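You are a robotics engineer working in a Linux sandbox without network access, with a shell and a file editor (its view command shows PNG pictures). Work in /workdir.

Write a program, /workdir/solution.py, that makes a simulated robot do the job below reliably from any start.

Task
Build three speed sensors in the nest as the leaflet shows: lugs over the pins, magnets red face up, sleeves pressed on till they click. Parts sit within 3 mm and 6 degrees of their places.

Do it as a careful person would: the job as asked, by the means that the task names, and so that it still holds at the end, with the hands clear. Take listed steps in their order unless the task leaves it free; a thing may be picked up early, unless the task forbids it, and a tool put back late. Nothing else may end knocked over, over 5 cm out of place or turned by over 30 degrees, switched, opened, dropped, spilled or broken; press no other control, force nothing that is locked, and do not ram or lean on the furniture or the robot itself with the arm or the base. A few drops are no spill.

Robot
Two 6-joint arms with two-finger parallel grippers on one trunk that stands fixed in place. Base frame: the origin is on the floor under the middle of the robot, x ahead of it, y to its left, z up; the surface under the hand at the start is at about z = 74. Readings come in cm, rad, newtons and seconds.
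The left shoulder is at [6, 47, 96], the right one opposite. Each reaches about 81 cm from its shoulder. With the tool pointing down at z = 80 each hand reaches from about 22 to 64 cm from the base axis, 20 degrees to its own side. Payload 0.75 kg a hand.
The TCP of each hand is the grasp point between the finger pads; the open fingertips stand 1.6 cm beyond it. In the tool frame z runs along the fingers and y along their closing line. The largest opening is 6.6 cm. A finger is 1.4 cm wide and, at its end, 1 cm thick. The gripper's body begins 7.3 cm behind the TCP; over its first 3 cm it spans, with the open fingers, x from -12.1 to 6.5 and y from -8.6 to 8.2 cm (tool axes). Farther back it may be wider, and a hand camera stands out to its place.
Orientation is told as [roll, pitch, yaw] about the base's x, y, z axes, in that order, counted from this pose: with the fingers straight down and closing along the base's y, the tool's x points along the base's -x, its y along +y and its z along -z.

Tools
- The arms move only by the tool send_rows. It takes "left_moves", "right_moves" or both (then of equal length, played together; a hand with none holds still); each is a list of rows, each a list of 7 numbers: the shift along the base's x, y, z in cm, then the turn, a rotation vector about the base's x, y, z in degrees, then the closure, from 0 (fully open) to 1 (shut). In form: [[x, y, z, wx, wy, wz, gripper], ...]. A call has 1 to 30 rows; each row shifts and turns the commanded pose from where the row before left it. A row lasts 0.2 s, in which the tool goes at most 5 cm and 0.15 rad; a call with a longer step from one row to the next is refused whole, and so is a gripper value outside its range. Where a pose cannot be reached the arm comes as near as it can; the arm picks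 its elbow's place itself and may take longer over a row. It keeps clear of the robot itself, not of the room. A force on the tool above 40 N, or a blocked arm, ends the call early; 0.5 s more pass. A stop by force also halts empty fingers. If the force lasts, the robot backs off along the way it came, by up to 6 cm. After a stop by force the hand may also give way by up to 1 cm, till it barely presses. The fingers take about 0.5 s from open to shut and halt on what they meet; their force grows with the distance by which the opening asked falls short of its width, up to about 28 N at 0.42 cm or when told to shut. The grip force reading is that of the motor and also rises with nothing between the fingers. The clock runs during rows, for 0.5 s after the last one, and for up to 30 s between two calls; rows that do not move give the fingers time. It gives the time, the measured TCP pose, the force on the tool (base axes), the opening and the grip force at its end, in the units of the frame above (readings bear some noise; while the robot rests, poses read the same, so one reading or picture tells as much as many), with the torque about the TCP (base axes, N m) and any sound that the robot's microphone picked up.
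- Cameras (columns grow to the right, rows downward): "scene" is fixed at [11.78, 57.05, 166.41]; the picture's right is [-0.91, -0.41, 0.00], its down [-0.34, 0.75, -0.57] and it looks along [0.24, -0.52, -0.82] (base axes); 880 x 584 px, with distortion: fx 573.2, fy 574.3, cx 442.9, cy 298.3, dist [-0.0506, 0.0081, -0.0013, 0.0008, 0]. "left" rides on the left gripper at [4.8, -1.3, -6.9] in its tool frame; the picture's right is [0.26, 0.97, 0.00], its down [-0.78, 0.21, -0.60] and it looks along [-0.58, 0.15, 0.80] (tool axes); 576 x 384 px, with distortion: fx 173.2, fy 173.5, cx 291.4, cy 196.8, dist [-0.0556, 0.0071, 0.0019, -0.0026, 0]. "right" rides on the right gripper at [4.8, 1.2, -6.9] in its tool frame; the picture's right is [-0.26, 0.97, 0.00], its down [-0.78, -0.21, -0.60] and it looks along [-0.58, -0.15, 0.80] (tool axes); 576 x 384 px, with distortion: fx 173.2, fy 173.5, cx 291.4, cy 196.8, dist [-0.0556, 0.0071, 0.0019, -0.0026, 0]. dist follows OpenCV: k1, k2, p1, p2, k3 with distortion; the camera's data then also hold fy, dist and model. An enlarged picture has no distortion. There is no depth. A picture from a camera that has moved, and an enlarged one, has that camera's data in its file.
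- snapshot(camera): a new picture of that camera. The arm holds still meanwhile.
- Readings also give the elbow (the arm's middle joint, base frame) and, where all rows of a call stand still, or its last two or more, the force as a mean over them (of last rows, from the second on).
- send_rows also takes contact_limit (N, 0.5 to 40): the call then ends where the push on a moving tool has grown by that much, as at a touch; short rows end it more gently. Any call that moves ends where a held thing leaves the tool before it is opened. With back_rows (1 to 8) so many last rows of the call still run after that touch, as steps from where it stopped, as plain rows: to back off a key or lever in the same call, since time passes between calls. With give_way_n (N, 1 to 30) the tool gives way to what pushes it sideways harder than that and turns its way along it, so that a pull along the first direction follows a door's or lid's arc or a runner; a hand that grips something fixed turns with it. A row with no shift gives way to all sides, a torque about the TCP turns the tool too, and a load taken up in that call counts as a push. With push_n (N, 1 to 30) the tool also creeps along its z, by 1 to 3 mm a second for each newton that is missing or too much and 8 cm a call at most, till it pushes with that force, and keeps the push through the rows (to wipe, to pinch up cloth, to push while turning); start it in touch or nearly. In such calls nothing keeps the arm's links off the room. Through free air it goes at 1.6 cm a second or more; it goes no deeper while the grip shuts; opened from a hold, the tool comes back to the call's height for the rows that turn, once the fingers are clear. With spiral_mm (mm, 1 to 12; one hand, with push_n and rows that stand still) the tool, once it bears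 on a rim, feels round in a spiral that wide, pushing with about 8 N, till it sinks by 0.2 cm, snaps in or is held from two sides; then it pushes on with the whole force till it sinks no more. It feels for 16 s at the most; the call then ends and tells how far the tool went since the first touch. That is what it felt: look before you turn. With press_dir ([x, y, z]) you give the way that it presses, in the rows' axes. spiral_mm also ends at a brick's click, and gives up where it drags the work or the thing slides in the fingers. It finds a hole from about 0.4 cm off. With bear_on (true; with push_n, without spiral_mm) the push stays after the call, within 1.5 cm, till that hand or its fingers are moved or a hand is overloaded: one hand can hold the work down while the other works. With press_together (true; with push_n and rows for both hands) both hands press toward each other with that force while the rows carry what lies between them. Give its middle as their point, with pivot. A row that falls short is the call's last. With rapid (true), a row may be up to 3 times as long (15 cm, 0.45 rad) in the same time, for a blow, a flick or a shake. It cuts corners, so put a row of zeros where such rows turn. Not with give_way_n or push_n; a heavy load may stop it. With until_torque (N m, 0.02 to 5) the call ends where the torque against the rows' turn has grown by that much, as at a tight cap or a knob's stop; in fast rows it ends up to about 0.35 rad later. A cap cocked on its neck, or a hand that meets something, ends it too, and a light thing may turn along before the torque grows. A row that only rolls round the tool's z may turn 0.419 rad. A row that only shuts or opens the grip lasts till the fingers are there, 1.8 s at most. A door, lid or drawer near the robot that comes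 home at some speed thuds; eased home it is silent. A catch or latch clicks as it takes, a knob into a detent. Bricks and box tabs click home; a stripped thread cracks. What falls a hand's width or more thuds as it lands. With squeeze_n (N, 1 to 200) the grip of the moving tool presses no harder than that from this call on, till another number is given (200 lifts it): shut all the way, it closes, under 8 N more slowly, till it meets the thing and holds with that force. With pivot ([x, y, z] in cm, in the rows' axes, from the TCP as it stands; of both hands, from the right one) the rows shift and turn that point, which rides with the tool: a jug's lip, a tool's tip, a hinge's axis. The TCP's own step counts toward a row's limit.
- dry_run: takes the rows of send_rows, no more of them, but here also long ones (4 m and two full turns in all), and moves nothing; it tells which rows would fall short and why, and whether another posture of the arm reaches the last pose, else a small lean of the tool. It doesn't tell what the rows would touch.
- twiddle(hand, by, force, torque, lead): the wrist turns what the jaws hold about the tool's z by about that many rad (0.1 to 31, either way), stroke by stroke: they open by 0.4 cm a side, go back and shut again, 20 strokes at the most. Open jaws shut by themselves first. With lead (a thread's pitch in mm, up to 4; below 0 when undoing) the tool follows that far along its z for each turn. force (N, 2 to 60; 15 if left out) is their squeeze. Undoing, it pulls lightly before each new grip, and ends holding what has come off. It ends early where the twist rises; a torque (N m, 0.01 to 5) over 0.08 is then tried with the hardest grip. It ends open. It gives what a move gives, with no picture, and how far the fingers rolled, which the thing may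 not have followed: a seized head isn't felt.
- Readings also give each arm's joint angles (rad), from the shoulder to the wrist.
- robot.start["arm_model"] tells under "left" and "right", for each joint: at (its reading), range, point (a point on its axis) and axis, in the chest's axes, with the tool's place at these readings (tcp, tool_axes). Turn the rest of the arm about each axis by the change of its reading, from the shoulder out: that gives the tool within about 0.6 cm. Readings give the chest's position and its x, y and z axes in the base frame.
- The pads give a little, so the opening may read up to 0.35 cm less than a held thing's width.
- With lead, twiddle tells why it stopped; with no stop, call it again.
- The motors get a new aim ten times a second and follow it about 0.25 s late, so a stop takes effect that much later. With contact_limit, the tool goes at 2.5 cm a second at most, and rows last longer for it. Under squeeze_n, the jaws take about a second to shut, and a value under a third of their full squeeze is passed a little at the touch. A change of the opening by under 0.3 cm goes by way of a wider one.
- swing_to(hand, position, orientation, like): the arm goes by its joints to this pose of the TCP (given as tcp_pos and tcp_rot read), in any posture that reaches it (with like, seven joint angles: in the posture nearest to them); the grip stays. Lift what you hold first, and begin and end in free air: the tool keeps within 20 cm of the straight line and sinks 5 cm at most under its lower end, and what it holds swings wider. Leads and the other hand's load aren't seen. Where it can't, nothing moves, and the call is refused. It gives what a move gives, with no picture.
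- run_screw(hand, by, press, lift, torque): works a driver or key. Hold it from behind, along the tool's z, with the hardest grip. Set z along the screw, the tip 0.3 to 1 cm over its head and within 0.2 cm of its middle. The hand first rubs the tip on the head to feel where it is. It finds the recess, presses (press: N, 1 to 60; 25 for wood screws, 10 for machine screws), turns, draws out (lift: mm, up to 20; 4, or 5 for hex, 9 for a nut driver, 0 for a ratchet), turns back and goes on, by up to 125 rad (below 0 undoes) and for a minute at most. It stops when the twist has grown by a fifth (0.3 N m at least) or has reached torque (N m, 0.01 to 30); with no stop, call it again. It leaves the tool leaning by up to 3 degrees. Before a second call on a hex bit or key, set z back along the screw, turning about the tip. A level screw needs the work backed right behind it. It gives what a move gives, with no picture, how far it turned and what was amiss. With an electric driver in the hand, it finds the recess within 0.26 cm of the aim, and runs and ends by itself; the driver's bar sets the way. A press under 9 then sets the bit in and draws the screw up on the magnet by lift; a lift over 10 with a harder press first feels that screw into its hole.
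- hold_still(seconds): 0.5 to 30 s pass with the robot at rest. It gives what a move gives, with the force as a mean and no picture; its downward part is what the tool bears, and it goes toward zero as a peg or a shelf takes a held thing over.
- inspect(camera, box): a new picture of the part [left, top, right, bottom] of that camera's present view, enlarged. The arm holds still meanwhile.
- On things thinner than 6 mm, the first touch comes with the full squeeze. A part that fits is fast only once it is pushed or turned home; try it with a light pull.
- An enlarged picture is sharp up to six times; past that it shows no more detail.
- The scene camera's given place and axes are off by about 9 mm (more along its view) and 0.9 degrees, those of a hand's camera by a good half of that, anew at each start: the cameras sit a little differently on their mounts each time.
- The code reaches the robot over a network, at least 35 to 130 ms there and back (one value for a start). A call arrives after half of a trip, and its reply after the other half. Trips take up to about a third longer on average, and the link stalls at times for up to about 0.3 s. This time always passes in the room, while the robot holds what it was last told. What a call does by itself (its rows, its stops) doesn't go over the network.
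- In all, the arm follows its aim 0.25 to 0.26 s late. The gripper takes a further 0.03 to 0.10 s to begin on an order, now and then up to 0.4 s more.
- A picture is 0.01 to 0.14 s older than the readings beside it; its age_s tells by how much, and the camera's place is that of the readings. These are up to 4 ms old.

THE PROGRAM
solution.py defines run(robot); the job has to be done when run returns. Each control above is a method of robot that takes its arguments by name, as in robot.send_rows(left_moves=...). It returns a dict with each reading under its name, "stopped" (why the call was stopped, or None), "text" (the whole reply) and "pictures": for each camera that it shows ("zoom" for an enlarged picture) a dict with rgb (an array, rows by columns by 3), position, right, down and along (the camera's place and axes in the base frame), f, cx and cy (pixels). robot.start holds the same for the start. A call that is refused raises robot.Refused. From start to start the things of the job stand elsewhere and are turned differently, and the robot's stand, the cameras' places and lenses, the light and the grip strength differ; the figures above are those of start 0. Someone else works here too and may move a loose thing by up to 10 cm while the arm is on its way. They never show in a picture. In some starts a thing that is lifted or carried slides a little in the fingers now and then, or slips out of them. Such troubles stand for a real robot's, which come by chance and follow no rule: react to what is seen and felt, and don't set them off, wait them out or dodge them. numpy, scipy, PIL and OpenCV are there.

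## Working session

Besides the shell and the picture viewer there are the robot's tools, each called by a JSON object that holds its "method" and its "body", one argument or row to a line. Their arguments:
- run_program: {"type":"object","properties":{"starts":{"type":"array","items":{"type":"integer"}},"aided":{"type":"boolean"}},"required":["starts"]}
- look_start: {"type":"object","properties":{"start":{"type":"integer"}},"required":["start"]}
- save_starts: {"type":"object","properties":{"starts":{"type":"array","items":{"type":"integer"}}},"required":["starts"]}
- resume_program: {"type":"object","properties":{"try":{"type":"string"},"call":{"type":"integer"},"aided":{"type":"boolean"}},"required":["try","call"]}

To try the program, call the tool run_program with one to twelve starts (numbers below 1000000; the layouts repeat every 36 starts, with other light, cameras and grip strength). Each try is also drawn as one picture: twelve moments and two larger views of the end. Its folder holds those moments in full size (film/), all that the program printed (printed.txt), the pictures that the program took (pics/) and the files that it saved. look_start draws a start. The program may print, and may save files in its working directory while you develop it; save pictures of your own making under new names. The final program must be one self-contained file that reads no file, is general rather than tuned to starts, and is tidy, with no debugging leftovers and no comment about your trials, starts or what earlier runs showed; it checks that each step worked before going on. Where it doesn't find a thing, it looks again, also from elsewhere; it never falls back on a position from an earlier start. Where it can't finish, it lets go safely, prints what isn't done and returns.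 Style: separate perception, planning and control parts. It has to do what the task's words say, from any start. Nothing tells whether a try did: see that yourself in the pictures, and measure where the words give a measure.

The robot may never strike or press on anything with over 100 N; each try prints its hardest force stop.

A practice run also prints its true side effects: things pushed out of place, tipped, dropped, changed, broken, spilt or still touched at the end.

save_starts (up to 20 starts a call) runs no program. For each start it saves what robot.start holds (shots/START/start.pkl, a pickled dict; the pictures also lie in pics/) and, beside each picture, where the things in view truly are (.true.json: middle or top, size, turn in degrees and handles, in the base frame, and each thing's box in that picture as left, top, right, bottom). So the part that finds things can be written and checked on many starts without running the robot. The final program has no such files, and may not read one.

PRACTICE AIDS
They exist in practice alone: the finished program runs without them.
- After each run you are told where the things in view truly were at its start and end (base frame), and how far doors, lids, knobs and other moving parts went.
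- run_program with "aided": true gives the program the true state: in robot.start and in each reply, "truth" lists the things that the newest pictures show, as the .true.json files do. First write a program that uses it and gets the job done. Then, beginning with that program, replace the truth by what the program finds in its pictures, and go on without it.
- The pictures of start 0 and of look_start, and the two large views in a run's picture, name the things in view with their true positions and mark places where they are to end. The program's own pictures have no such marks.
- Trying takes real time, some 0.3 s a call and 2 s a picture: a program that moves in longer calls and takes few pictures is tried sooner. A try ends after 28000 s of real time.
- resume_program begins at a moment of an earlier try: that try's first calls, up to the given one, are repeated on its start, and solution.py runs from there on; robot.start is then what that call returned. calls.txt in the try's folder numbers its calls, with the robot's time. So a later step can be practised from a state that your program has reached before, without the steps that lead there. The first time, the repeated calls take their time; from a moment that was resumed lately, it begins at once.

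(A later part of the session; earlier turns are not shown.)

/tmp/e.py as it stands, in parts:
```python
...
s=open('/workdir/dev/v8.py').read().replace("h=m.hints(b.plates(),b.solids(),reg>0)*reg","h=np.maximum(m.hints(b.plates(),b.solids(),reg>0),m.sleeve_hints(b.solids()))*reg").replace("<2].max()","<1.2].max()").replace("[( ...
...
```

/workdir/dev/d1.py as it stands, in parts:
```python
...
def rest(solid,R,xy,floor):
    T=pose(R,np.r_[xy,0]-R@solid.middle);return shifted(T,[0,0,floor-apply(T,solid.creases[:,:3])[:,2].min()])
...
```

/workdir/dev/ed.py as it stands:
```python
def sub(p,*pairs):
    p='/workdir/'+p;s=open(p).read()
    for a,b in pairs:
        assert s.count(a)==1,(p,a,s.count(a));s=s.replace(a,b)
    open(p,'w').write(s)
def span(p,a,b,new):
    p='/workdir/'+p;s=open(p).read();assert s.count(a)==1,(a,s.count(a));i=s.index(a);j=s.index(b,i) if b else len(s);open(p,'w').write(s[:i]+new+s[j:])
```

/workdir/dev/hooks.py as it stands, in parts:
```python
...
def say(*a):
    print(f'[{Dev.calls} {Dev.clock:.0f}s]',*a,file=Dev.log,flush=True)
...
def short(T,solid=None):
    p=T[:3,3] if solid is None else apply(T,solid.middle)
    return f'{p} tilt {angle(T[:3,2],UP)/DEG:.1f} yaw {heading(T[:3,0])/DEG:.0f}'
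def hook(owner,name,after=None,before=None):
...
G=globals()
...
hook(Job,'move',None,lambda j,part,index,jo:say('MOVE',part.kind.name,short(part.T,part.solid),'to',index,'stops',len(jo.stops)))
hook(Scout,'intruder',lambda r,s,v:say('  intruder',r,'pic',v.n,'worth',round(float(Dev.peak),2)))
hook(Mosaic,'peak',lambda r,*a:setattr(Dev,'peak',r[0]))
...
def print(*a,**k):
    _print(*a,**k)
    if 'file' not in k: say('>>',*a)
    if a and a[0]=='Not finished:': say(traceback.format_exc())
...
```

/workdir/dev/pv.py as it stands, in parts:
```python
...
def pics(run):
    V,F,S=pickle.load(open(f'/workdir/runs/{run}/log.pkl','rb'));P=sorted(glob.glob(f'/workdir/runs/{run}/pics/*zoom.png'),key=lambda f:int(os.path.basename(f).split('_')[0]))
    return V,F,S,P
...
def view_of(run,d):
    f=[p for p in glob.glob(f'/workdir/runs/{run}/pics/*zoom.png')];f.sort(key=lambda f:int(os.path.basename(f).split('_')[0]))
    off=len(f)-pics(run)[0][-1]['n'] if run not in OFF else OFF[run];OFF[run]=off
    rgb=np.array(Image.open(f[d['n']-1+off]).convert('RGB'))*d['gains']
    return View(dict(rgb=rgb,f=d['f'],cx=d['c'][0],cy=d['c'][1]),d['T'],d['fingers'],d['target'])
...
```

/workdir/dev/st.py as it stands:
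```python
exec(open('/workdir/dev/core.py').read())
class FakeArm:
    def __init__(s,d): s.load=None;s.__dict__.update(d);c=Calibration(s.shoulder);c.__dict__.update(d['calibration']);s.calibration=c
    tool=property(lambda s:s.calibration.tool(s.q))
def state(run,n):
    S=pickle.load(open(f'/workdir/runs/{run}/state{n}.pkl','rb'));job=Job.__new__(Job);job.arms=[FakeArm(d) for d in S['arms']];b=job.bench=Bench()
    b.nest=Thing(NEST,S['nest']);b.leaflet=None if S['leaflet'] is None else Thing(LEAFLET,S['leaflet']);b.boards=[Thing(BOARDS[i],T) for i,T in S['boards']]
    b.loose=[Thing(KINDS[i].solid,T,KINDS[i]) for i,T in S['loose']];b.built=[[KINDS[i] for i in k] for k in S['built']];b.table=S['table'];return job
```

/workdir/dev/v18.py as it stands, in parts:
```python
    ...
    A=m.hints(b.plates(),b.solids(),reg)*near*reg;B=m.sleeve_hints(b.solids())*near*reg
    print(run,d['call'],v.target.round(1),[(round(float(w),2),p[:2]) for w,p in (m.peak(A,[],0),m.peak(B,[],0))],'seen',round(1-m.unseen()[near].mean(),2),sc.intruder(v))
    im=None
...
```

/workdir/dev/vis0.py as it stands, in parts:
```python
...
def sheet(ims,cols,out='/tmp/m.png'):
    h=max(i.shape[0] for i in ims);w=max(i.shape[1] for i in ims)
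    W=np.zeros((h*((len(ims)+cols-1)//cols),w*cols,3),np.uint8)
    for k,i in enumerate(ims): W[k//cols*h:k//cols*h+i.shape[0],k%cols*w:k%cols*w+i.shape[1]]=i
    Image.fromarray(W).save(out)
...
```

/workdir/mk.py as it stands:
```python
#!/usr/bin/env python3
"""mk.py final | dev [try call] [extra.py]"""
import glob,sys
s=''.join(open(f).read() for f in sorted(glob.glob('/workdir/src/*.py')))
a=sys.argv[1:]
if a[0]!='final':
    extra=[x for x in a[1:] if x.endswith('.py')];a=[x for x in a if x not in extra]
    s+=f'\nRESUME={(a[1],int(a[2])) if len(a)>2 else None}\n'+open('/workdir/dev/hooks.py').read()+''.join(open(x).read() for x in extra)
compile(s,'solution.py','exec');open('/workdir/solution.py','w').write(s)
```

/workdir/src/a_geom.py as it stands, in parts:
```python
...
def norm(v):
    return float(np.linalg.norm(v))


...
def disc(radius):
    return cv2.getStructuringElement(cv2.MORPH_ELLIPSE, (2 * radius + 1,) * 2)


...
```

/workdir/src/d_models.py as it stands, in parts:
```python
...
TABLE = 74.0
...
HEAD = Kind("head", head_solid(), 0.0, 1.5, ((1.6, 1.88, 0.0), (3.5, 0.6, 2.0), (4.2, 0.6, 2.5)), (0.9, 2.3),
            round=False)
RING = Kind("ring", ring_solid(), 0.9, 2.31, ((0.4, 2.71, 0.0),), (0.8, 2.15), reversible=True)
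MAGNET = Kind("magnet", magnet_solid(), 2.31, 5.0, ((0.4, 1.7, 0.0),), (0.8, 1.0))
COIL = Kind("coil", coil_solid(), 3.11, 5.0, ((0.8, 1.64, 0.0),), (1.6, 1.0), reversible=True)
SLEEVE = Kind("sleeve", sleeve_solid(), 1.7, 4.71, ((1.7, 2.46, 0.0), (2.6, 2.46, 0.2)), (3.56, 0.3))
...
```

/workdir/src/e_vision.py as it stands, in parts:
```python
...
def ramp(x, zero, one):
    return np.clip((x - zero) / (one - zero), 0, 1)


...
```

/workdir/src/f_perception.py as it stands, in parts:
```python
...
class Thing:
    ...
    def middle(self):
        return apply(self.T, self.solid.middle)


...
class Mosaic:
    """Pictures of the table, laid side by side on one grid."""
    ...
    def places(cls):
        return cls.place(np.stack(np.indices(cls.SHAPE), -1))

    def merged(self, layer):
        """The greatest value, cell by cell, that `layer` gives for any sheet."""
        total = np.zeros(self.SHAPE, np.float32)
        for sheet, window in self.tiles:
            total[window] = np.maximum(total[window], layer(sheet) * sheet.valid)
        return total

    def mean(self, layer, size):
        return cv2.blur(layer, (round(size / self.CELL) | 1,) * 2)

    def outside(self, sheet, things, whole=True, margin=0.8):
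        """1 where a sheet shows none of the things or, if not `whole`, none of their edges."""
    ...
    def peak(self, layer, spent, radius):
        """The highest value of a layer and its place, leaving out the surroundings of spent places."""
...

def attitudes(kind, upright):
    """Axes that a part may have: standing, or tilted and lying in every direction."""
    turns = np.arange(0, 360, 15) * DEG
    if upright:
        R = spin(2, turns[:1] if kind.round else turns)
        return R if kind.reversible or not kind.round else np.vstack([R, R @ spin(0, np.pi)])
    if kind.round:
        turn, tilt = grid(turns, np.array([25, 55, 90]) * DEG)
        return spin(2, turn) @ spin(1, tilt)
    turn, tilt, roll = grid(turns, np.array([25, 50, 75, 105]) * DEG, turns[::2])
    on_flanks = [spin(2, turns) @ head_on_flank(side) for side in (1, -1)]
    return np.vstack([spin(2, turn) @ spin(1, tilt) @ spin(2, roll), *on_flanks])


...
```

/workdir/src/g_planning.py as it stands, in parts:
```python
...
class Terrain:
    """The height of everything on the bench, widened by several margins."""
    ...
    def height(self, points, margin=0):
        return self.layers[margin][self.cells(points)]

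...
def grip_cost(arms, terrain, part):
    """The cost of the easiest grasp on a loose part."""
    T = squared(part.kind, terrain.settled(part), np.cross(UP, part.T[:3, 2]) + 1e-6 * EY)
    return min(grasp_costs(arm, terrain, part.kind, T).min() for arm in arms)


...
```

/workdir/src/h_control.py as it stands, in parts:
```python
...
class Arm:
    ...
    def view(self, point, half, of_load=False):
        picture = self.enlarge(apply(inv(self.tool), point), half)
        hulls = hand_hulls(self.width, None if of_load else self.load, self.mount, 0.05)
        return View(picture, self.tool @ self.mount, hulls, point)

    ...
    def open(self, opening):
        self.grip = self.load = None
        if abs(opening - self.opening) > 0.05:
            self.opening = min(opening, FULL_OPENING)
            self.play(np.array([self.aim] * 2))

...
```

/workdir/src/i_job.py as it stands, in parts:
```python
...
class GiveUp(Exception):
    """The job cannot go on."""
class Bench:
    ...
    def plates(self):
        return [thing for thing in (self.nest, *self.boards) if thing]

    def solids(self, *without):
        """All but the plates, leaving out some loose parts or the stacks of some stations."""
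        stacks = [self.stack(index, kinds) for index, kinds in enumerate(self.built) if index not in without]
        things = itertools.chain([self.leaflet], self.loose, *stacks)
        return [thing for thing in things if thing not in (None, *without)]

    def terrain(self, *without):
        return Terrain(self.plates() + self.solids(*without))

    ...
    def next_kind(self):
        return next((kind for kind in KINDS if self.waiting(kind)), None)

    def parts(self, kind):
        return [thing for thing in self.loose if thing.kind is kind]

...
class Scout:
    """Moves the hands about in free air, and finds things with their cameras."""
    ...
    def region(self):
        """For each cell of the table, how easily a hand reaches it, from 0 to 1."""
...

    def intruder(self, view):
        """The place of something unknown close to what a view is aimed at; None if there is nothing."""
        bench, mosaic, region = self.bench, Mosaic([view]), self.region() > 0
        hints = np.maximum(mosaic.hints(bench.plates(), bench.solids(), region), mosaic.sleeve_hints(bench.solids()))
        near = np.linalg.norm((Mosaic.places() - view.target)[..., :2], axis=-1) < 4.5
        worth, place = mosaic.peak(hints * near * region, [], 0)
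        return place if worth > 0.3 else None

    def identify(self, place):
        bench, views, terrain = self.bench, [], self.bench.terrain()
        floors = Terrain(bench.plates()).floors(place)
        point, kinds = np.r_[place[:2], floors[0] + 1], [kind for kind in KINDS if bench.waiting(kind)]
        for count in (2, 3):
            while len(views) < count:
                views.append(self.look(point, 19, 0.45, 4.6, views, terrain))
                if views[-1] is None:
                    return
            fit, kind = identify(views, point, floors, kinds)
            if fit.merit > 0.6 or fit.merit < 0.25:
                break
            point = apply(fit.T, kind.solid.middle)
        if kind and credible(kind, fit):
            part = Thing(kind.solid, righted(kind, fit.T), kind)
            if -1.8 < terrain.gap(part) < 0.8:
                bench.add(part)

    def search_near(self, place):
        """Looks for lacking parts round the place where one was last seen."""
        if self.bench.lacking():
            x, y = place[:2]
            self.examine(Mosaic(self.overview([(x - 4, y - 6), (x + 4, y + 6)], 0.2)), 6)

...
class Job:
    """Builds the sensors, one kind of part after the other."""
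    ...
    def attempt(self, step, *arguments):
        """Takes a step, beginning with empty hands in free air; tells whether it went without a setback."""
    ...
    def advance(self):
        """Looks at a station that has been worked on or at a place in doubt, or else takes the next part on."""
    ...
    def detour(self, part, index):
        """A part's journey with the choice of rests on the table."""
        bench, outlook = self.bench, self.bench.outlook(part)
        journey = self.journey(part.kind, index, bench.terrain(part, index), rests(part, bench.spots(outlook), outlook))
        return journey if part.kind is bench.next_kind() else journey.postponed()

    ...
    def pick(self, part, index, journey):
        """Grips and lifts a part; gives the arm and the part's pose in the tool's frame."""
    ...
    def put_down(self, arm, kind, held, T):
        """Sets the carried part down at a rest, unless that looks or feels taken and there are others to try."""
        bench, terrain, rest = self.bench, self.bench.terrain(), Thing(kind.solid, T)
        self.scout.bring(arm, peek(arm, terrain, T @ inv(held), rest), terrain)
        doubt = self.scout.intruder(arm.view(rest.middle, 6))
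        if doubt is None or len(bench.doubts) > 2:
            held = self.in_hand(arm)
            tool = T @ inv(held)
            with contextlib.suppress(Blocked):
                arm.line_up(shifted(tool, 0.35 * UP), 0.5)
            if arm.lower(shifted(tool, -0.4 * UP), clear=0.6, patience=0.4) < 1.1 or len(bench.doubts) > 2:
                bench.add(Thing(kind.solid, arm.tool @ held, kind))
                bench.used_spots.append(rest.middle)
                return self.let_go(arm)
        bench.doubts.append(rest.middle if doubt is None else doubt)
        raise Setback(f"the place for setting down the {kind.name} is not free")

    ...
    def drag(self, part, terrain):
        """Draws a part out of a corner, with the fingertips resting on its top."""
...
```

View /tmp/m.png

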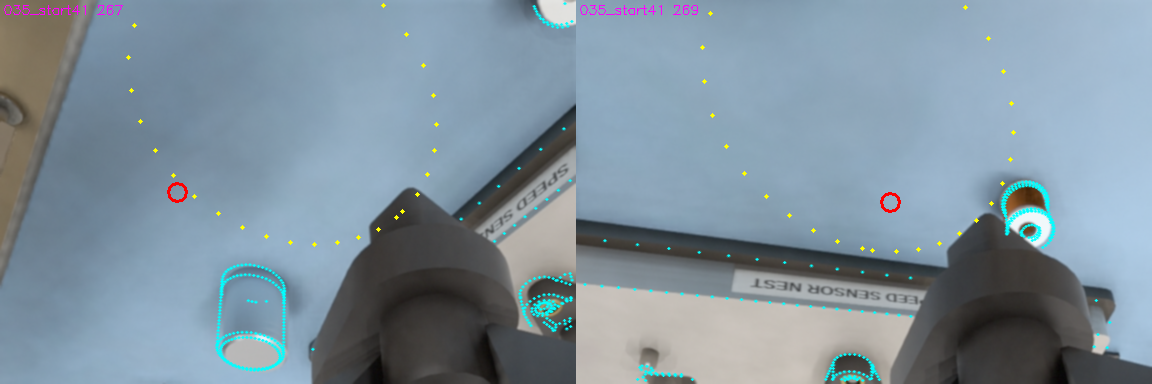

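```bash
cd /workdir && export OMP_NUM_THREADS=1; cat > dev/v19.py <<'E'
exec(open('/workdir/dev/pv.py').read().split("if __name__")[0])
out=[]
for run in sys.argv[1:]:
  V,F,S,P=pics(run);ns=sorted(int(f[5:-4]) for f in os.listdir(f'/workdir/runs/{run}') if f.startswith('state'));last=None
  for d in V:
    if d['by'] not in('pick','put_down'): continue
    n=max([n for n in ns if n<=d['call']] or ns[:1])
    if (n,d['by'])==last and d['by']=='pick': continue
    last=n,d['by'];b=state(run,n).bench;v=view_of(run,d);sc=Scout.__new__(Scout);sc.bench=b
    part=min(b.loose,key=lambda t:norm(t.middle-v.target))
    if d['by']=='pick' and Terrain(b.plates()).height(part.middle,2)>74.1: continue
    m=Mosaic([v]);reg=sc.region()>0;near=np.linalg.norm((Mosaic.places()-v.target)[...,:2],axis=-1)<4.5
    def w(known): return float(m.peak(m.mean(m.merged(lambda s:np.abs(s.field)*m.outside(s,known))*reg*near,2.4),[],0)[0])
    print(run,d['call'],d['by'],part.kind.name,round(w(b.plates()+b.solids()),3),round(w(b.plates()+b.solids(part)),3))
E
(python3 dev/v19.py 035_start41 034_start{148,117,191,52,53} 032_start2{1,2,3} > /tmp/a.txt 2>&1 & python3 dev/v19.py 033_start{56,60,61,84,112,155} 031_start{111,79,86} > /tmp/b.txt 2>&1; wait); cat /tmp/a.txt /tmp/b.txt > /tmp/c.txt; grep put_down /tmp/c.txt; python3 - <<'E'
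import numpy as np
R=[l.split() for l in open('/tmp/c.txt') if ' pick ' in l]
print(len(R));neg=np.array([float(r[4]) for r in R]);print('known',np.percentile(neg,[10,50,75,90,95,98]).round(3))
for k in 'head ring magnet coil sleeve'.split(): print(k,np.sort([float(r[5]) for r in R if r[3]==k])[:6],np.median([float(r[5]) for r in R if r[3]==k]))
print([r for r in R if float(r[4])>0.06])
E
```

```text
035_start41 267 put_down sleeve 0.316 0.316
035_start41 269 put_down coil 0.166 0.255
187
known [0.085 0.162 0.215 0.293 0.323 0.406]
head [0.438 0.456 0.459 0.486 0.501 0.506] 0.6245
ring [0.445 0.558 0.585 0.647 0.651 0.653] 0.6895
magnet [0.263 0.352 0.491 0.519 0.524 0.543] 0.567
coil [0.21  0.335 0.35  0.365 0.489 0.507] 0.553
sleeve [0.284 0.458 0.461 0.461 0.468 0.482] 0.552
[['035_start41', '289', 'pick', 'head', '0.29', '0.62'], ['035_start41', '327', 'pick', 'ring', '0.245', '0.687'], ['035_start41', '368', 'pick', 'coil', '0.21', '0.21'], ['035_start41', '491', 'pick', 'magnet', '0.122', '0.559'], ['035_start41', '621', 'pick', 'coil', '0.361', '0.573'], ['035_start41', '697', 'pick', 'coil', '0.14', '0.542'], ['035_start41', '734', 'pick', 'sleeve', '0.334', '0.552'], ['035_start41', '779', 'pick', 'sleeve', '0.292', '0.574'], ['035_start41', '819', 'pick', 'sleeve', '0.216', '0.507'], ['034_start148', '177', 'pick', 'head', '0.091', '0.559'], ['034_start148', '218', 'pick', 'head', '0.194', '0.638'], ['034_start148', '256', 'pick', 'head', '0.432', '0.708'], ['034_start148', '287', 'pick', 'head', '0.137', '0.682'], ['034_start148', '467', 'pick', 'magnet', '0.319', '0.58'], ['034_start148', '507', 'pick', 'magnet', '0.145', '0.543'], ['034_start148', '545', 'pick', 'magnet', '0.093', '0.524'], ['034_start148', '585', 'pick', 'coil', '0.151', '0.556'], ['034_start148',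 '700', 'pick', 'sleeve', '0.172', '0.517'], ['034_start148', '741', 'pick', 'sleeve', '0.301', '0.591'], ['034_start117', '314', 'pick', 'head', '0.307', '0.64'], ['034_start117', '352', 'pick', 'head', '0.142', '0.646'], ['034_start117', '426', 'pick', 'head', '0.112', '0.486'], ['034_start117', '457', 'pick', 'head', '0.071', '0.511'], ['034_start117', '488', 'pick', 'head', '0.139', '0.585'], ['034_start117', '524', 'pick', 'ring', '0.09', '0.698'], ['034_start117', '559', 'pick', 'ring', '0.152', '0.669'], ['034_start117', '596', 'pick', 'ring', '0.081', '0.694'], ['034_start117', '698', 'pick', 'magnet', '0.079', '0.564'], ['034_start117', '739', 'pick', 'magnet', '0.126', '0.599'], ['034_start117', '858', 'pick', 'coil', '0.065', '0.53'], ['034_start191', '222', 'pick', 'head', '0.09', '0.501'], ['034_start191', '289', 'pick', 'head', '0.169', '0.627'], ['034_start191', '326', 'pick', 'head', '0.218', '0.553'], ['034_start191', '356', 'pick', 'head', '0.114', '0.629'], ['034_start191', '392', 'pick', 'ring', '0.155', '0.662'], ['034_start191', '550', 'pick', 'magnet', '0.173', '0.6'], ['034_start191', '668', 'pick', 'coil', '0.189', '0.573'], ['034_start191', '705', 'pick', 'coil', '0.229', '0.569'], ['034_start191', '791', 'pick', 'sleeve', '0.171', '0.522'], ['034_start191', '832', 'pick', 'sleeve', '0.16', '0.722'], ['034_start191', '860', 'pick', 'sleeve', '0.172', '0.727'], ['034_start52', '178', 'pick', 'head', '0.154', '0.611'], ['034_start52', '220', 'pick', 'head', '0.211', '0.525'], ['034_start52', '288', 'pick', 'head', '0.168', '0.654'], ['034_start52', '327', 'pick', 'ring', '0.115', '0.692'], ['034_start52', '363', 'pick', 'ring', '0.097', '0.709'], ['034_start52', '398', 'pick', 'ring', '0.073', '0.694'], ['034_start52', '436', 'pick', 'magnet', '0.155',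 '0.567'], ['034_start52', '474', 'pick', 'magnet', '0.224', '0.548'], ['034_start52', '554', 'pick', 'coil', '0.126', '0.507'], ['034_start52', '592', 'pick', 'coil', '0.079', '0.541'], ['034_start53', '177', 'pick', 'head', '0.241', '0.687'], ['034_start53', '341', 'pick', 'ring', '0.155', '0.653'], ['034_start53', '381', 'pick', 'ring', '0.087', '0.69'], ['034_start53', '426', 'pick', 'magnet', '0.16', '0.562'], ['034_start53', '465', 'pick', 'magnet', '0.116', '0.559'], ['034_start53', '561', 'pick', 'coil', '0.084', '0.545'], ['034_start53', '599', 'pick', 'coil', '0.192', '0.515'], ['034_start53', '695', 'pick', 'sleeve', '0.238', '0.53'], ['034_start53', '734', 'pick', 'sleeve', '0.167', '0.51'], ['032_start21', '212', 'pick', 'head', '0.175', '0.624'], ['032_start21', '250', 'pick', 'head', '0.069', '0.637'], ['032_start21', '292', 'pick', 'head', '0.2', '0.666'], ['032_start21', '336', 'pick', 'ring', '0.134', '0.711'], ['032_start21', '374', 'pick', 'ring', '0.22', '0.716'], ['032_start21', '418', 'pick', 'ring', '0.127', '0.686'], ['032_start21', '460', 'pick', 'magnet', '0.24', '0.585'], ['032_start21', '498', 'pick', 'magnet', '0.143', '0.352'], ['032_start21', '537', 'pick', 'magnet', '0.207', '0.263'], ['032_start21', '576', 'pick', 'coil', '0.203', '0.563'], ['032_start21', '620', 'pick', 'coil', '0.092', '0.547'], ['032_start21', '662', 'pick', 'coil', '0.121', '0.543'], ['032_start21', '711', 'pick', 'sleeve', '0.234', '0.468'], ['032_start21', '793', 'pick', 'sleeve', '0.189', '0.766'], ['032_start21', '821', 'pick', 'sleeve', '0.163', '0.65'], ['032_start22', '172', 'pick', 'head', '0.206', '0.676'], ['032_start22', '209', 'pick', 'head', '0.162', '0.663'], ['032_start22', '247', 'pick', 'head', '0.226', '0.659'], ['032_start22', '286', 'pick', 'ring',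 '0.128', '0.677'], ['032_start22', '324', 'pick', 'ring', '0.322', '0.651'], ['032_start22', '418', 'pick', 'coil', '0.335', '0.335'], ['032_start22', '496', 'pick', 'magnet', '0.293', '0.582'], ['032_start22', '577', 'pick', 'coil', '0.125', '0.532'], ['032_start22', '617', 'pick', 'coil', '0.324', '0.559'], ['032_start22', '655', 'pick', 'coil', '0.15', '0.489'], ['032_start22', '775', 'pick', 'sleeve', '0.267', '0.573'], ['032_start22', '817', 'pick', 'sleeve', '0.295', '0.491'], ['032_start23', '353', 'pick', 'head', '0.21', '0.622'], ['032_start23', '392', 'pick', 'ring', '0.086', '0.718'], ['032_start23', '549', 'pick', 'magnet', '0.271', '0.576'], ['032_start23', '628', 'pick', 'coil', '0.337', '0.559'], ['032_start23', '668', 'pick', 'coil', '0.179', '0.565'], ['032_start23', '856', 'pick', 'sleeve', '0.106', '0.458'], ['033_start56', '251', 'pick', 'head', '0.143', '0.67'], ['033_start56', '334', 'pick', 'head', '0.134', '0.51'], ['033_start56', '365', 'pick', 'head', '0.19', '0.708'], ['033_start56', '404', 'pick', 'ring', '0.099', '0.697'], ['033_start56', '446', 'pick', 'ring', '0.091', '0.445'], ['033_start56', '507', 'pick', 'ring', '0.157', '0.677'], ['033_start56', '561', 'pick', 'magnet', '0.196', '0.623'], ['033_start56', '600', 'pick', 'magnet', '0.201', '0.596'], ['033_start56', '752', 'pick', 'coil', '0.139', '0.365'], ['033_start56', '792', 'pick', 'coil', '0.103', '0.568'], ['033_start56', '822', 'pick', 'coil', '0.278', '0.586'], ['033_start56', '866', 'pick', 'sleeve', '0.294', '0.564'], ['033_start60', '221', 'pick', 'head', '0.182', '0.574'], ['033_start60', '320', 'pick', 'head', '0.237', '0.664'], ['033_start60', '359', 'pick', 'ring', '0.129', '0.703'], ['033_start60', '396', 'pick', 'ring', '0.176', '0.699'], ['033_start60', '432', 'pick',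 'ring', '0.232', '0.696'], ['033_start60', '524', 'pick', 'magnet', '0.115', '0.584'], ['033_start60', '617', 'pick', 'coil', '0.152', '0.548'], ['033_start60', '657', 'pick', 'coil', '0.428', '0.538'], ['033_start60', '732', 'pick', 'sleeve', '0.152', '0.461'], ['033_start60', '794', 'pick', 'sleeve', '0.292', '0.568'], ['033_start61', '176', 'pick', 'head', '0.184', '0.618'], ['033_start61', '215', 'pick', 'head', '0.106', '0.671'], ['033_start61', '251', 'pick', 'head', '0.191', '0.676'], ['033_start61', '299', 'pick', 'ring', '0.214', '0.585'], ['033_start61', '335', 'pick', 'ring', '0.117', '0.689'], ['033_start61', '425', 'pick', 'magnet', '0.192', '0.592'], ['033_start61', '505', 'pick', 'magnet', '0.244', '0.555'], ['033_start61', '628', 'pick', 'coil', '0.183', '0.559'], ['033_start61', '719', 'pick', 'sleeve', '0.297', '0.588'], ['033_start84', '211', 'pick', 'head', '0.126', '0.637'], ['033_start84', '285', 'pick', 'head', '0.154', '0.567'], ['033_start84', '329', 'pick', 'ring', '0.169', '0.691'], ['033_start84', '366', 'pick', 'ring', '0.079', '0.647'], ['033_start84', '447', 'pick', 'magnet', '0.21', '0.575'], ['033_start84', '531', 'pick', 'magnet', '0.274', '0.594'], ['033_start84', '570', 'pick', 'coil', '0.213', '0.561'], ['033_start84', '685', 'pick', 'sleeve', '0.25', '0.531'], ['033_start112', '185', 'pick', 'head', '0.088', '0.55'], ['033_start112', '227', 'pick', 'head', '0.145', '0.643'], ['033_start112', '266', 'pick', 'head', '0.134', '0.64'], ['033_start112', '307', 'pick', 'head', '0.099', '0.583'], ['033_start112', '481', 'pick', 'magnet', '0.295', '0.593'], ['033_start112', '522', 'pick', 'magnet', '0.159', '0.558'], ['033_start112', '566', 'pick', 'magnet', '0.075', '0.551'], ['033_start112', '637', 'pick', 'coil', '0.129', '0.568'], ['033_start112',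 '760', 'pick', 'sleeve', '0.155', '0.49'], ['033_start112', '800', 'pick', 'sleeve', '0.273', '0.584'], ['033_start155', '222', 'pick', 'head', '0.068', '0.506'], ['033_start155', '251', 'pick', 'magnet', '0.491', '0.491'], ['033_start155', '291', 'pick', 'head', '0.15', '0.597'], ['033_start155', '320', 'pick', 'head', '0.086', '0.459'], ['033_start155', '359', 'pick', 'head', '0.135', '0.563'], ['033_start155', '388', 'pick', 'head', '0.115', '0.625'], ['033_start155', '435', 'pick', 'ring', '0.1', '0.673'], ['033_start155', '592', 'pick', 'magnet', '0.15', '0.607'], ['033_start155', '709', 'pick', 'coil', '0.177', '0.586'], ['033_start155', '747', 'pick', 'coil', '0.207', '0.553'], ['033_start155', '844', 'pick', 'sleeve', '0.17', '0.509'], ['033_start155', '906', 'pick', 'sleeve', '0.175', '0.734'], ['033_start155', '934', 'pick', 'sleeve', '0.181', '0.762'], ['031_start111', '171', 'pick', 'head', '0.111', '0.632'], ['031_start111', '208', 'pick', 'head', '0.189', '0.608'], ['031_start111', '298', 'pick', 'ring', '0.162', '0.703'], ['031_start111', '483', 'pick', 'magnet', '0.076', '0.519'], ['031_start111', '661', 'pick', 'sleeve', '0.164', '0.461'], ['031_start111', '748', 'pick', 'sleeve', '0.082', '0.284'], ['031_start79', '214', 'pick', 'head', '0.147', '0.61'], ['031_start79', '250', 'pick', 'head', '0.091', '0.64'], ['031_start79', '340', 'pick', 'ring', '0.292', '0.689'], ['031_start79', '376', 'pick', 'ring', '0.069', '0.681'], ['031_start79', '436', 'pick', 'coil', '0.647', '0.647'], ['031_start79', '515', 'pick', 'magnet', '0.176', '0.555'], ['031_start79', '557', 'pick', 'magnet', '0.135', '0.574'], ['031_start79', '598', 'pick', 'coil', '0.289', '0.57'], ['031_start79', '635', 'pick', 'coil', '0.203', '0.35'], ['031_start79', '712', 'pick', 'sleeve', '0.162',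 '0.482'], ['031_start79', '799', 'pick', 'sleeve', '0.154', '0.522'], ['031_start86', '257', 'pick', 'head', '0.185', '0.751'], ['031_start86', '286', 'pick', 'head', '0.136', '0.572'], ['031_start86', '352', 'pick', 'head', '0.153', '0.694'], ['031_start86', '389', 'pick', 'ring', '0.108', '0.704'], ['031_start86', '427', 'pick', 'ring', '0.142', '0.7'], ['031_start86', '502', 'pick', 'magnet', '0.397', '0.555'], ['031_start86', '541', 'pick', 'magnet', '0.187', '0.572'], ['031_start86', '733', 'pick', 'sleeve', '0.25', '0.561'], ['031_start86', '814', 'pick', 'sleeve', '0.266', '0.648'], ['031_start86', '842', 'pick', 'sleeve', '0.307', '0.62']]
```

```bash
cd /workdir && export OMP_NUM_THREADS=1; python3 - <<'E'
s=open('dev/v19.py').read()
i=s.index("    def w(known)")
s=s[:i]+'''    def w(known):
        sh=m.tiles[0][0];o=m.outside(sh,known)*cv2.erode(sh.valid,disc(2));f=np.abs(sh.field)
        return [round(float(m.peak(m.mean(m.merged(lambda s:g*o)*reg*near,2.4),[],0)[0]),3) for g in (f,ramp(f,0.3,0.6),ramp(f,0.5,0.7))]
    print(run,d['call'],d['by'],part.kind.name,*w(b.plates()+b.solids()),*w(b.plates()+b.solids(part)))
'''
open('dev/v19.py','w').write(s)
E
(python3 dev/v19.py 035_start41 034_start{148,117,191,52,53} 032_start2{1,2,3} > /tmp/a.txt 2>&1 & python3 dev/v19.py 033_start{56,60,61,84,112,155} 031_start{111,79,86} > /tmp/b.txt 2>&1; wait); cat /tmp/a.txt /tmp/b.txt > /tmp/c.txt; grep put_down /tmp/c.txt; python3 - <<'E'
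import numpy as np
R=[l.split() for l in open('/tmp/c.txt') if ' pick ' in l];R=[r for r in R if r[4]!=r[7]]
for k in range(3):
    print('known',np.percentile([float(r[4+k]) for r in R],[50,75,90,95,98]).round(2),'unknown',np.percentile([float(r[7+k]) for r in R],[1,2,5,10,50]).round(2))
E
```

```text
035_start41 267 put_down sleeve 0.316 0.254 0.035 0.316 0.254 0.035
035_start41 269 put_down coil 0.157 0.032 0.0 0.212 0.21 0.131
known [0.15 0.19 0.26 0.29 0.33] unknown [0.31 0.36 0.45 0.48 0.57]
known [0.07 0.13 0.22 0.31 0.4 ] unknown [0.37 0.4  0.54 0.6  0.78]
known [0.   0.03 0.08 0.11 0.16] unknown [0.18 0.21 0.25 0.33 0.54]
```

```bash
cd /workdir && export OMP_NUM_THREADS=1; python3 - <<'E'
exec(open('dev/ed.py').read())
span('src/i_job.py','    def intruder(self, view):','    def identify(self, place):','')
sub('src/i_job.py',("        doubt = self.scout.intruder(arm.view(rest.middle, 6))\n",
"        doubt = intruder(arm.view(np.r_[rest.middle[:2], TABLE + 1], 6.5), bench.plates() + bench.solids(), bench.table)\n"))
sub('src/f_perception.py',("def attitudes(kind, upright):",'''def intruder(view, known, table):
    """The place of something unknown on the table, close to what a view is aimed at; None if there is nothing."""
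    mosaic = Mosaic([view])
    crisp = mosaic.merged(lambda sheet: ramp(np.abs(sheet.field), 0.5, 0.7) * mosaic.outside(sheet, known)
                          * cv2.erode(sheet.valid, disc(2)))
    near = np.linalg.norm(mosaic.places() - view.target, axis=-1) < 4.6
    worth, place = mosaic.peak(mosaic.mean(crisp * near * cv2.erode(table, disc(2)), 2.4), [], 0)
    return place if worth > 0.15 else None


def attitudes(kind, upright):'''))
sub('dev/hooks.py',("hook(Scout,'intruder',lambda r,s,v:","hook(G,'intruder',lambda r,v,*a:"))
sub('dev/v18.py',("sc.intruder(v))","intruder(v,b.plates()+b.solids(),b.table))"))
E
python3 dev/v18.py 035_start41; cat > /tmp/stop.py <<'E'
def _enough(j):
    if j.bench.next_kind() is not HEAD and not j.unchecked: raise GiveUp('heads done')
hook(Job,'advance',None,_enough)
E
./mk.py dev 034_start41 294 /tmp/stop.py
```

```text
035_start41 267 [30.   0.  77.2] [(0.45, array([28., -4.])), (0.0, array([-12., -96.]))] seen 0.83 None
035_start41 269 [31.   3.  77.2] [(0.22, array([32.8,  3.6])), (0.0, array([-12., -96.]))] seen 0.87 None
```

{"method": "resume_program", "body": {
  "try": "034_start41",
  "call": 294
}}

```text
start 41: the program ran to its end; ended at 677 s after 49 calls; force stops 0; side effects: none; picture: runs/036_start41/film.png
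truly, at the start (base frame, cm): sensor head middle [53.5, 15.0, 77.2], turned 35.0 degrees; seal ring middle [27.4, -31.7, 74.4], turned 115.0 degrees; ring magnet middle [38.8, 46.9, 74.4], turned -74.0 degrees; copper coil middle [50.4, -11.5, 74.8], turned 18.0 degrees; sensor head middle [53.6, -2.5, 77.2], turned 93.0 degrees; seal ring middle [57.3, 3.1, 74.4], turned 5.0 degrees; ring magnet middle [37.6, 20.2, 75.2], turned 96.0 degrees; copper coil middle [31.4, 8.1, 74.8], turned -52.0 degrees; sensor head middle [30.3, 42.9, 77.2], turned 5.0 degrees; seal ring middle [65.3, -15.9, 74.4], turned 26.0 degrees; ring magnet middle [63.6, 38.6, 74.4], turned -129.0 degrees; copper coil middle [57.9, -24.7, 74.8], turned -140.0 degrees; sensor sleeve middle [46.1, -40.5, 75.8], turned -108.0 degrees; sensor sleeve middle [27.3, -25.0, 75.8], turned -23.0 degrees; sensor sleeve middle [31.3, -7.2, 75.8], turned 34.0 degrees; coil kit board middle [39.5, -25.5, 74.6], turned -90.0 degrees
truly, at the end (base frame, cm): sensor head middle [40.5, 2.0, 78.2], turned -90.0 degrees; seal ring middle [27.4, -31.7, 74.4], turned 115.0 degrees; ring magnet middle [38.8, 46.9, 74.4], turned -74.0 degrees; copper coil middle [50.4, -11.5, 74.8], turned 18.0 degrees; sensor head middle [40.5, -5.5, 78.2], turned -91.0 degrees; seal ring middle [54.6, 7.9, 74.4], turned 5.0 degrees; ring magnet middle [37.6, 20.2, 75.2], turned 96.0 degrees; copper coil middle [31.4, 8.1, 74.8], turned -52.0 degrees; sensor head middle [40.5, 9.5, 78.2], turned -90.0 degrees; seal ring middle [65.3, -15.9, 74.4], turned 26.0 degrees; ring magnet middle [63.6, 38.6, 74.4], turned -129.0 degrees; copper coil middle [57.9, -24.7, 74.8], turned -140.0 degrees; sensor sleeve middle [46.1,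 -40.5, 75.8], turned -108.0 degrees; sensor sleeve middle [27.3, -25.0, 75.8], turned -23.0 degrees; sensor sleeve middle [31.3, -7.2, 75.8], turned 34.0 degrees; head kit board middle [37.6, 28.6, 75.2], turned -90.0 degrees
Not finished: heads done
Sensor 1 lacks its ring, magnet, coil, sleeve.
Sensor 2 lacks its ring, magnet, coil, sleeve.
Sensor 3 lacks its ring, magnet, coil, sleeve.
```

```bash
cd /workdir && export OMP_NUM_THREADS=1; ls runs/034_start191 | grep state | sed 's/state//;s/.pkl//' | sort -n | head -3; ./lg 034_start191 0 200 | grep identify | cut -c1-80; ./lg 034_start191 0 1000 | grep -B6 -A8 "does not look" | cut -c1-150; cat > /tmp/t1.py <<'E'
WO=way_out
def _test(job):
    b=job.bench
    def near(k,x,y): return min(b.parts(k),key=lambda t:norm(t.middle[:2]-[x,y]))
    def one(part,way=None):
        b.loose.remove(part);ter=b.terrain();m=part.middle
        G['way_out']=WO if way is None else (lambda t,p:(WO(t,p)[0],np.array(way,float)))
        try: job.drag(part,ter)
        except Setback as e: say('setback',e)
        job.scout.identify(m if way is None else m+0.7*np.array(way));job.scout.search_near(m)
        new=min(b.parts(part.kind),key=lambda t:norm(t.middle-m))
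        say('RESULT',part.kind.name,way,new.middle-m,short(new.T,new.solid),'grip',round(grip_cost(job.arms,b.terrain(new),new),1))
        return new
    h=one(near(HEAD,30,-10),[1.2,1.8,0]);h=one(h,[2.2,0,0]);h=one(h)
    s=one(near(SLEEVE,27,-22),[2.2,0,0]);s=one(s)
    m=one(near(MAGNET,30,13.5),[3,-1,0]);m=one(m,[2.2,0,0]);m=one(m)
    c=one(near(COIL,30,-4.7))
    h=one(near(HEAD,52,6))
    # a rest on top of an unknown sleeve
    s=near(SLEEVE,50,-3);b.loose.remove(s);r=near(RING,56,-2)
    c=near(COIL,36,-15);j=job.detour(c,0);arm,held=job.pick(c,0,j)
    b.spots0=b.spots;b.spots=lambda t:[(np.r_[s.middle[:2]+[0.8,0.5],TABLE],0)] if not b.doubts else b.spots0(t)
    for _ in range(3): say('attempt',job.attempt(lambda:None),b.doubts)
    while b.doubts: job.advance()
    say('sleeves',[t.middle for t in b.parts(SLEEVE)])
    raise GiveUp('test done')
Job.build=_test
E
```

```text
183
220
254
112 #0 identify head e0.82 c0.93 n387 [39.5 39.75 78.16] tilt 0.3 yaw 91
116 #1 identify magnet e0.76 c0.92 n351 [55.2 16.65 74.53] tilt 0.3 yaw 0
120 #2 identify head e0.77 c0.59 n474 [51.95 5.93 75.3] tilt 89.8 yaw 46
123 #3 identify head e0.78 c0.63 n687 [51.96 5.86 75.35] tilt 89.8 yaw 46
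128 #4 identify ring e0.86 c1.00 n385 [56.01 -2.36 74.39] tilt 0.4 yaw 0
132 #5 identify ring e0.83 c1.00 n390 [56.85 -8.41 74.36] tilt 0.4 yaw 0
136 #6 identify sleeve e0.75 c1.00 n388 [50.23 -3.12 75.81] tilt 0.2 yaw -0
140 #7 identify coil e0.70 c0.69 n412 [36.54 -14.87 74.82] tilt 0.1 yaw -0
142 #8 identify coil e0.65 c0.77 n606 [36.55 -14.89 74.76] tilt 1.0 yaw 165
146 #9 identify coil e0.68 c0.80 n409 [36.68 -23.66 75.54] tilt 0.1 yaw 0
148 #10 identify coil e0.68 c0.77 n620 [36.66 -23.67 75.56] tilt 0.1 yaw 149
152 #11 identify sleeve e0.74 c1.00 n387 [55. -35.08 75.63] tilt 0.1 yaw -0
156 #12 identify sleeve e0.82 c1.00 n385 [27.53 -22.45 75.08] tilt 89.8 yaw -180
160 #13 identify head e0.80 c0.54 n461 [30.33 -9.9 74.98] tilt 106.9 yaw 90
162 #14 identify head e0.82 c0.60 n680 [30.35 -9.92 75.02] tilt 106.9 yaw 90
166 #15 identify coil e0.71 c0.77 n402 [29.71 -4.76 74.88] tilt 0.3 yaw 120
168 #16 identify coil e0.74 c0.76 n598 [29.72 -4.75 74.88] tilt 0.4 yaw -0
173 #17 identify magnet e0.80 c0.90 n354 [29.85 13.44 74.48] tilt 0.2 yaw -0
178 #18 identify ring e0.84 c1.00 n378 [26.77 -33.49 74.31] tilt 0.2 yaw -0
183 #19 identify magnet e0.80 c0.95 n354 [46.56 40.81 75.4] tilt 0.3 yaw 0
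260 #32 confirm head e0.84 c0.61 n427 moved [0. -0.01 0.01] [0.35 0.17 -0.04]
267 lined: left -0.02 rt [0.5 -0.1] turn [-0.1 0.2 -0.3] Fz 4.0 [2. 0.4] [0.5 0.2] [-0. -0.5] [-0.5 -0.6] [-0.6 -0.4] [0.7 -0.]
268 closed 1.73 22.6
270 #33 held head e0.91 c0.54 n213 moved [-0.04 -0.05 0.03] [-1.58 0.32 -1.06]
270 stop ('[42.22 -5.78 76.5] tilt 0.0 yaw -0', True)
273 #34 find_station nest e0.81 c0.12 n134 moved [0.04 -0.02 0.08] [-0.07 -0.03 0.14]
273 >> Setback: sensor 1 does not look as it should
273 stop ('[30.71 1.41 75.5] tilt 0.0 yaw 30', False)
275 #35 held head e0.85 c0.63 n214 moved [0.01 -0.02 0.01] [-0.25 0.01 -0.17]
281 lined: left 0.02 rt [-0.3 -1.2] turn [0.7 0.5 -0.2] Fz 3.3 [1.1 0.7] [0.2 -0.3] [-0.4 2.3] [0. -0.3] [-0.6 0.8]
283 lowered: left 0.44 rt [2.3 -0.2] turn [-0.6 -0.3 0.3] Fz 11.3 [-0.3 -1.2] z77.26
286 MOVE head [30.11 0.8 77.24] tilt 0.7 yaw 30 to 0 stops 1
286 grasp right cost 0.1 d 1.88 lean -1 az 75 q [1.1 0.89 1.08 -0.01 1.18 -0.21]
289 #36 confirm head e0.92 c1.00 n209 moved [-0.09 0.08 0.11] [0.76 0.42 -0.12]
289 grasp right cost 0.0 d 1.88 lean -0 az 75 q [1.1 0.88 1.09 -0. 1.17 -0.21]
```

```bash
cd /workdir && export OMP_NUM_THREADS=1; python3 dev/pv.py 034_start191 273; sed -n '/^class Fit/,/^def refine/p' src/e_vision.py; ./mk.py dev 034_start191 183 /tmp/t1.py
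```

```text
class Fit:
    """A pose of a solid, with the shares of its edges and of its colours that the pictures bear out."""
    T: np.ndarray
    edges: float = 0.0
    colour: float = 0.0
    count: int = 0

    @property
    def merit(self):
        return self.edges * (0.25 + 0.75 * self.colour)


def refine(views, solid, T, reaches, spread=(1.0, 0.2), slack=0.06):
```

View /tmp/m.png

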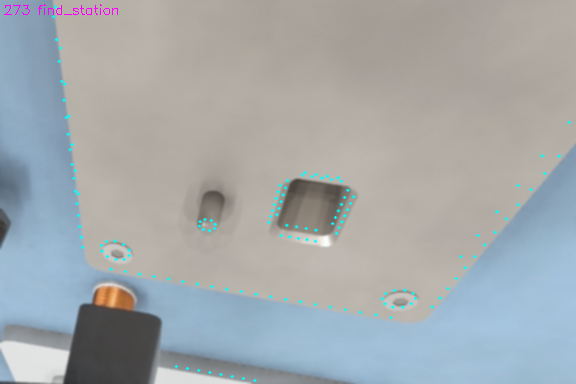

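{"method": "resume_program", "body": {
  "try": "034_start191",
  "call": 183
}}

```text
start 191: the program ran to its end; ended at 1391 s after 304 calls; force stops 0; side effects: none; picture: runs/037_start191/film.png
truly, at the start (base frame, cm): sensor head middle [51.0, 6.1, 75.2], turned 46.0 degrees; seal ring middle [55.9, -8.0, 74.4], turned 71.0 degrees; ring magnet middle [28.9, 13.7, 74.4], turned 37.0 degrees; copper coil middle [35.7, -14.6, 74.8], turned 62.0 degrees; sensor head middle [38.5, 39.9, 78.0], turned 1.0 degrees; seal ring middle [26.1, -33.2, 74.4], turned 165.0 degrees; ring magnet middle [45.5, 41.0, 75.2], turned -115.0 degrees; copper coil middle [28.8, -4.5, 74.8], turned -164.0 degrees; sensor head middle [29.4, -9.7, 74.9], turned -137.0 degrees; seal ring middle [55.0, -2.0, 74.4], turned 40.0 degrees; ring magnet middle [54.2, 16.9, 74.4], turned -46.0 degrees; copper coil middle [35.9, -23.4, 75.6], turned -17.0 degrees; sensor sleeve middle [54.2, -34.6, 75.8], turned -21.0 degrees; sensor sleeve middle [49.2, -2.8, 75.8], turned -99.0 degrees; sensor sleeve middle [26.8, -22.2, 75.2], turned -87.0 degrees; head kit board middle [45.8, 32.2, 75.2], turned -90.0 degrees
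truly, at the end (base frame, cm): sensor head middle [51.3, 5.9, 74.9], turned 90.0 degrees; seal ring middle [55.9, -8.0, 74.4], turned 71.0 degrees; ring magnet middle [31.3, 13.1, 74.4], turned 41.0 degrees; copper coil middle [35.7, -14.6, 74.8], turned 66.0 degrees; sensor head middle [38.5, 39.9, 78.0], turned 1.0 degrees; seal ring middle [26.1, -33.2, 74.4], turned 165.0 degrees; ring magnet middle [45.5, 41.0, 75.2], turned -115.0 degrees; copper coil middle [30.4, -4.7, 74.8], turned -97.0 degrees; sensor head middle [27.8, -9.7, 74.9], turned -138.0 degrees; seal ring middle [55.0, -2.0, 74.4], turned 40.0 degrees; ring magnet middle [54.2, 16.9, 74.4], turned -46.0 degrees; copper coil middle [35.9, -23.4, 75.6], turned -17.0 degrees; sensor sleeve middle [54.2, -34.6, 75.8], turned -21.0 degrees; sensor sleeve middle [49.2, -2.8, 75.8], turned -99.0 degrees; sensor sleeve middle [26.7, -20.9, 75.2], turned 94.0 degrees; coil kit board middle [39.3, -27.4, 74.6], turned -89.0 degrees
Not finished: test done
Sensor 1 lacks its head, ring, magnet, coil, sleeve.
Sensor 2 lacks its head, ring, magnet, coil, sleeve.
Sensor 3 lacks its head, ring, magnet, coil, sleeve.
```

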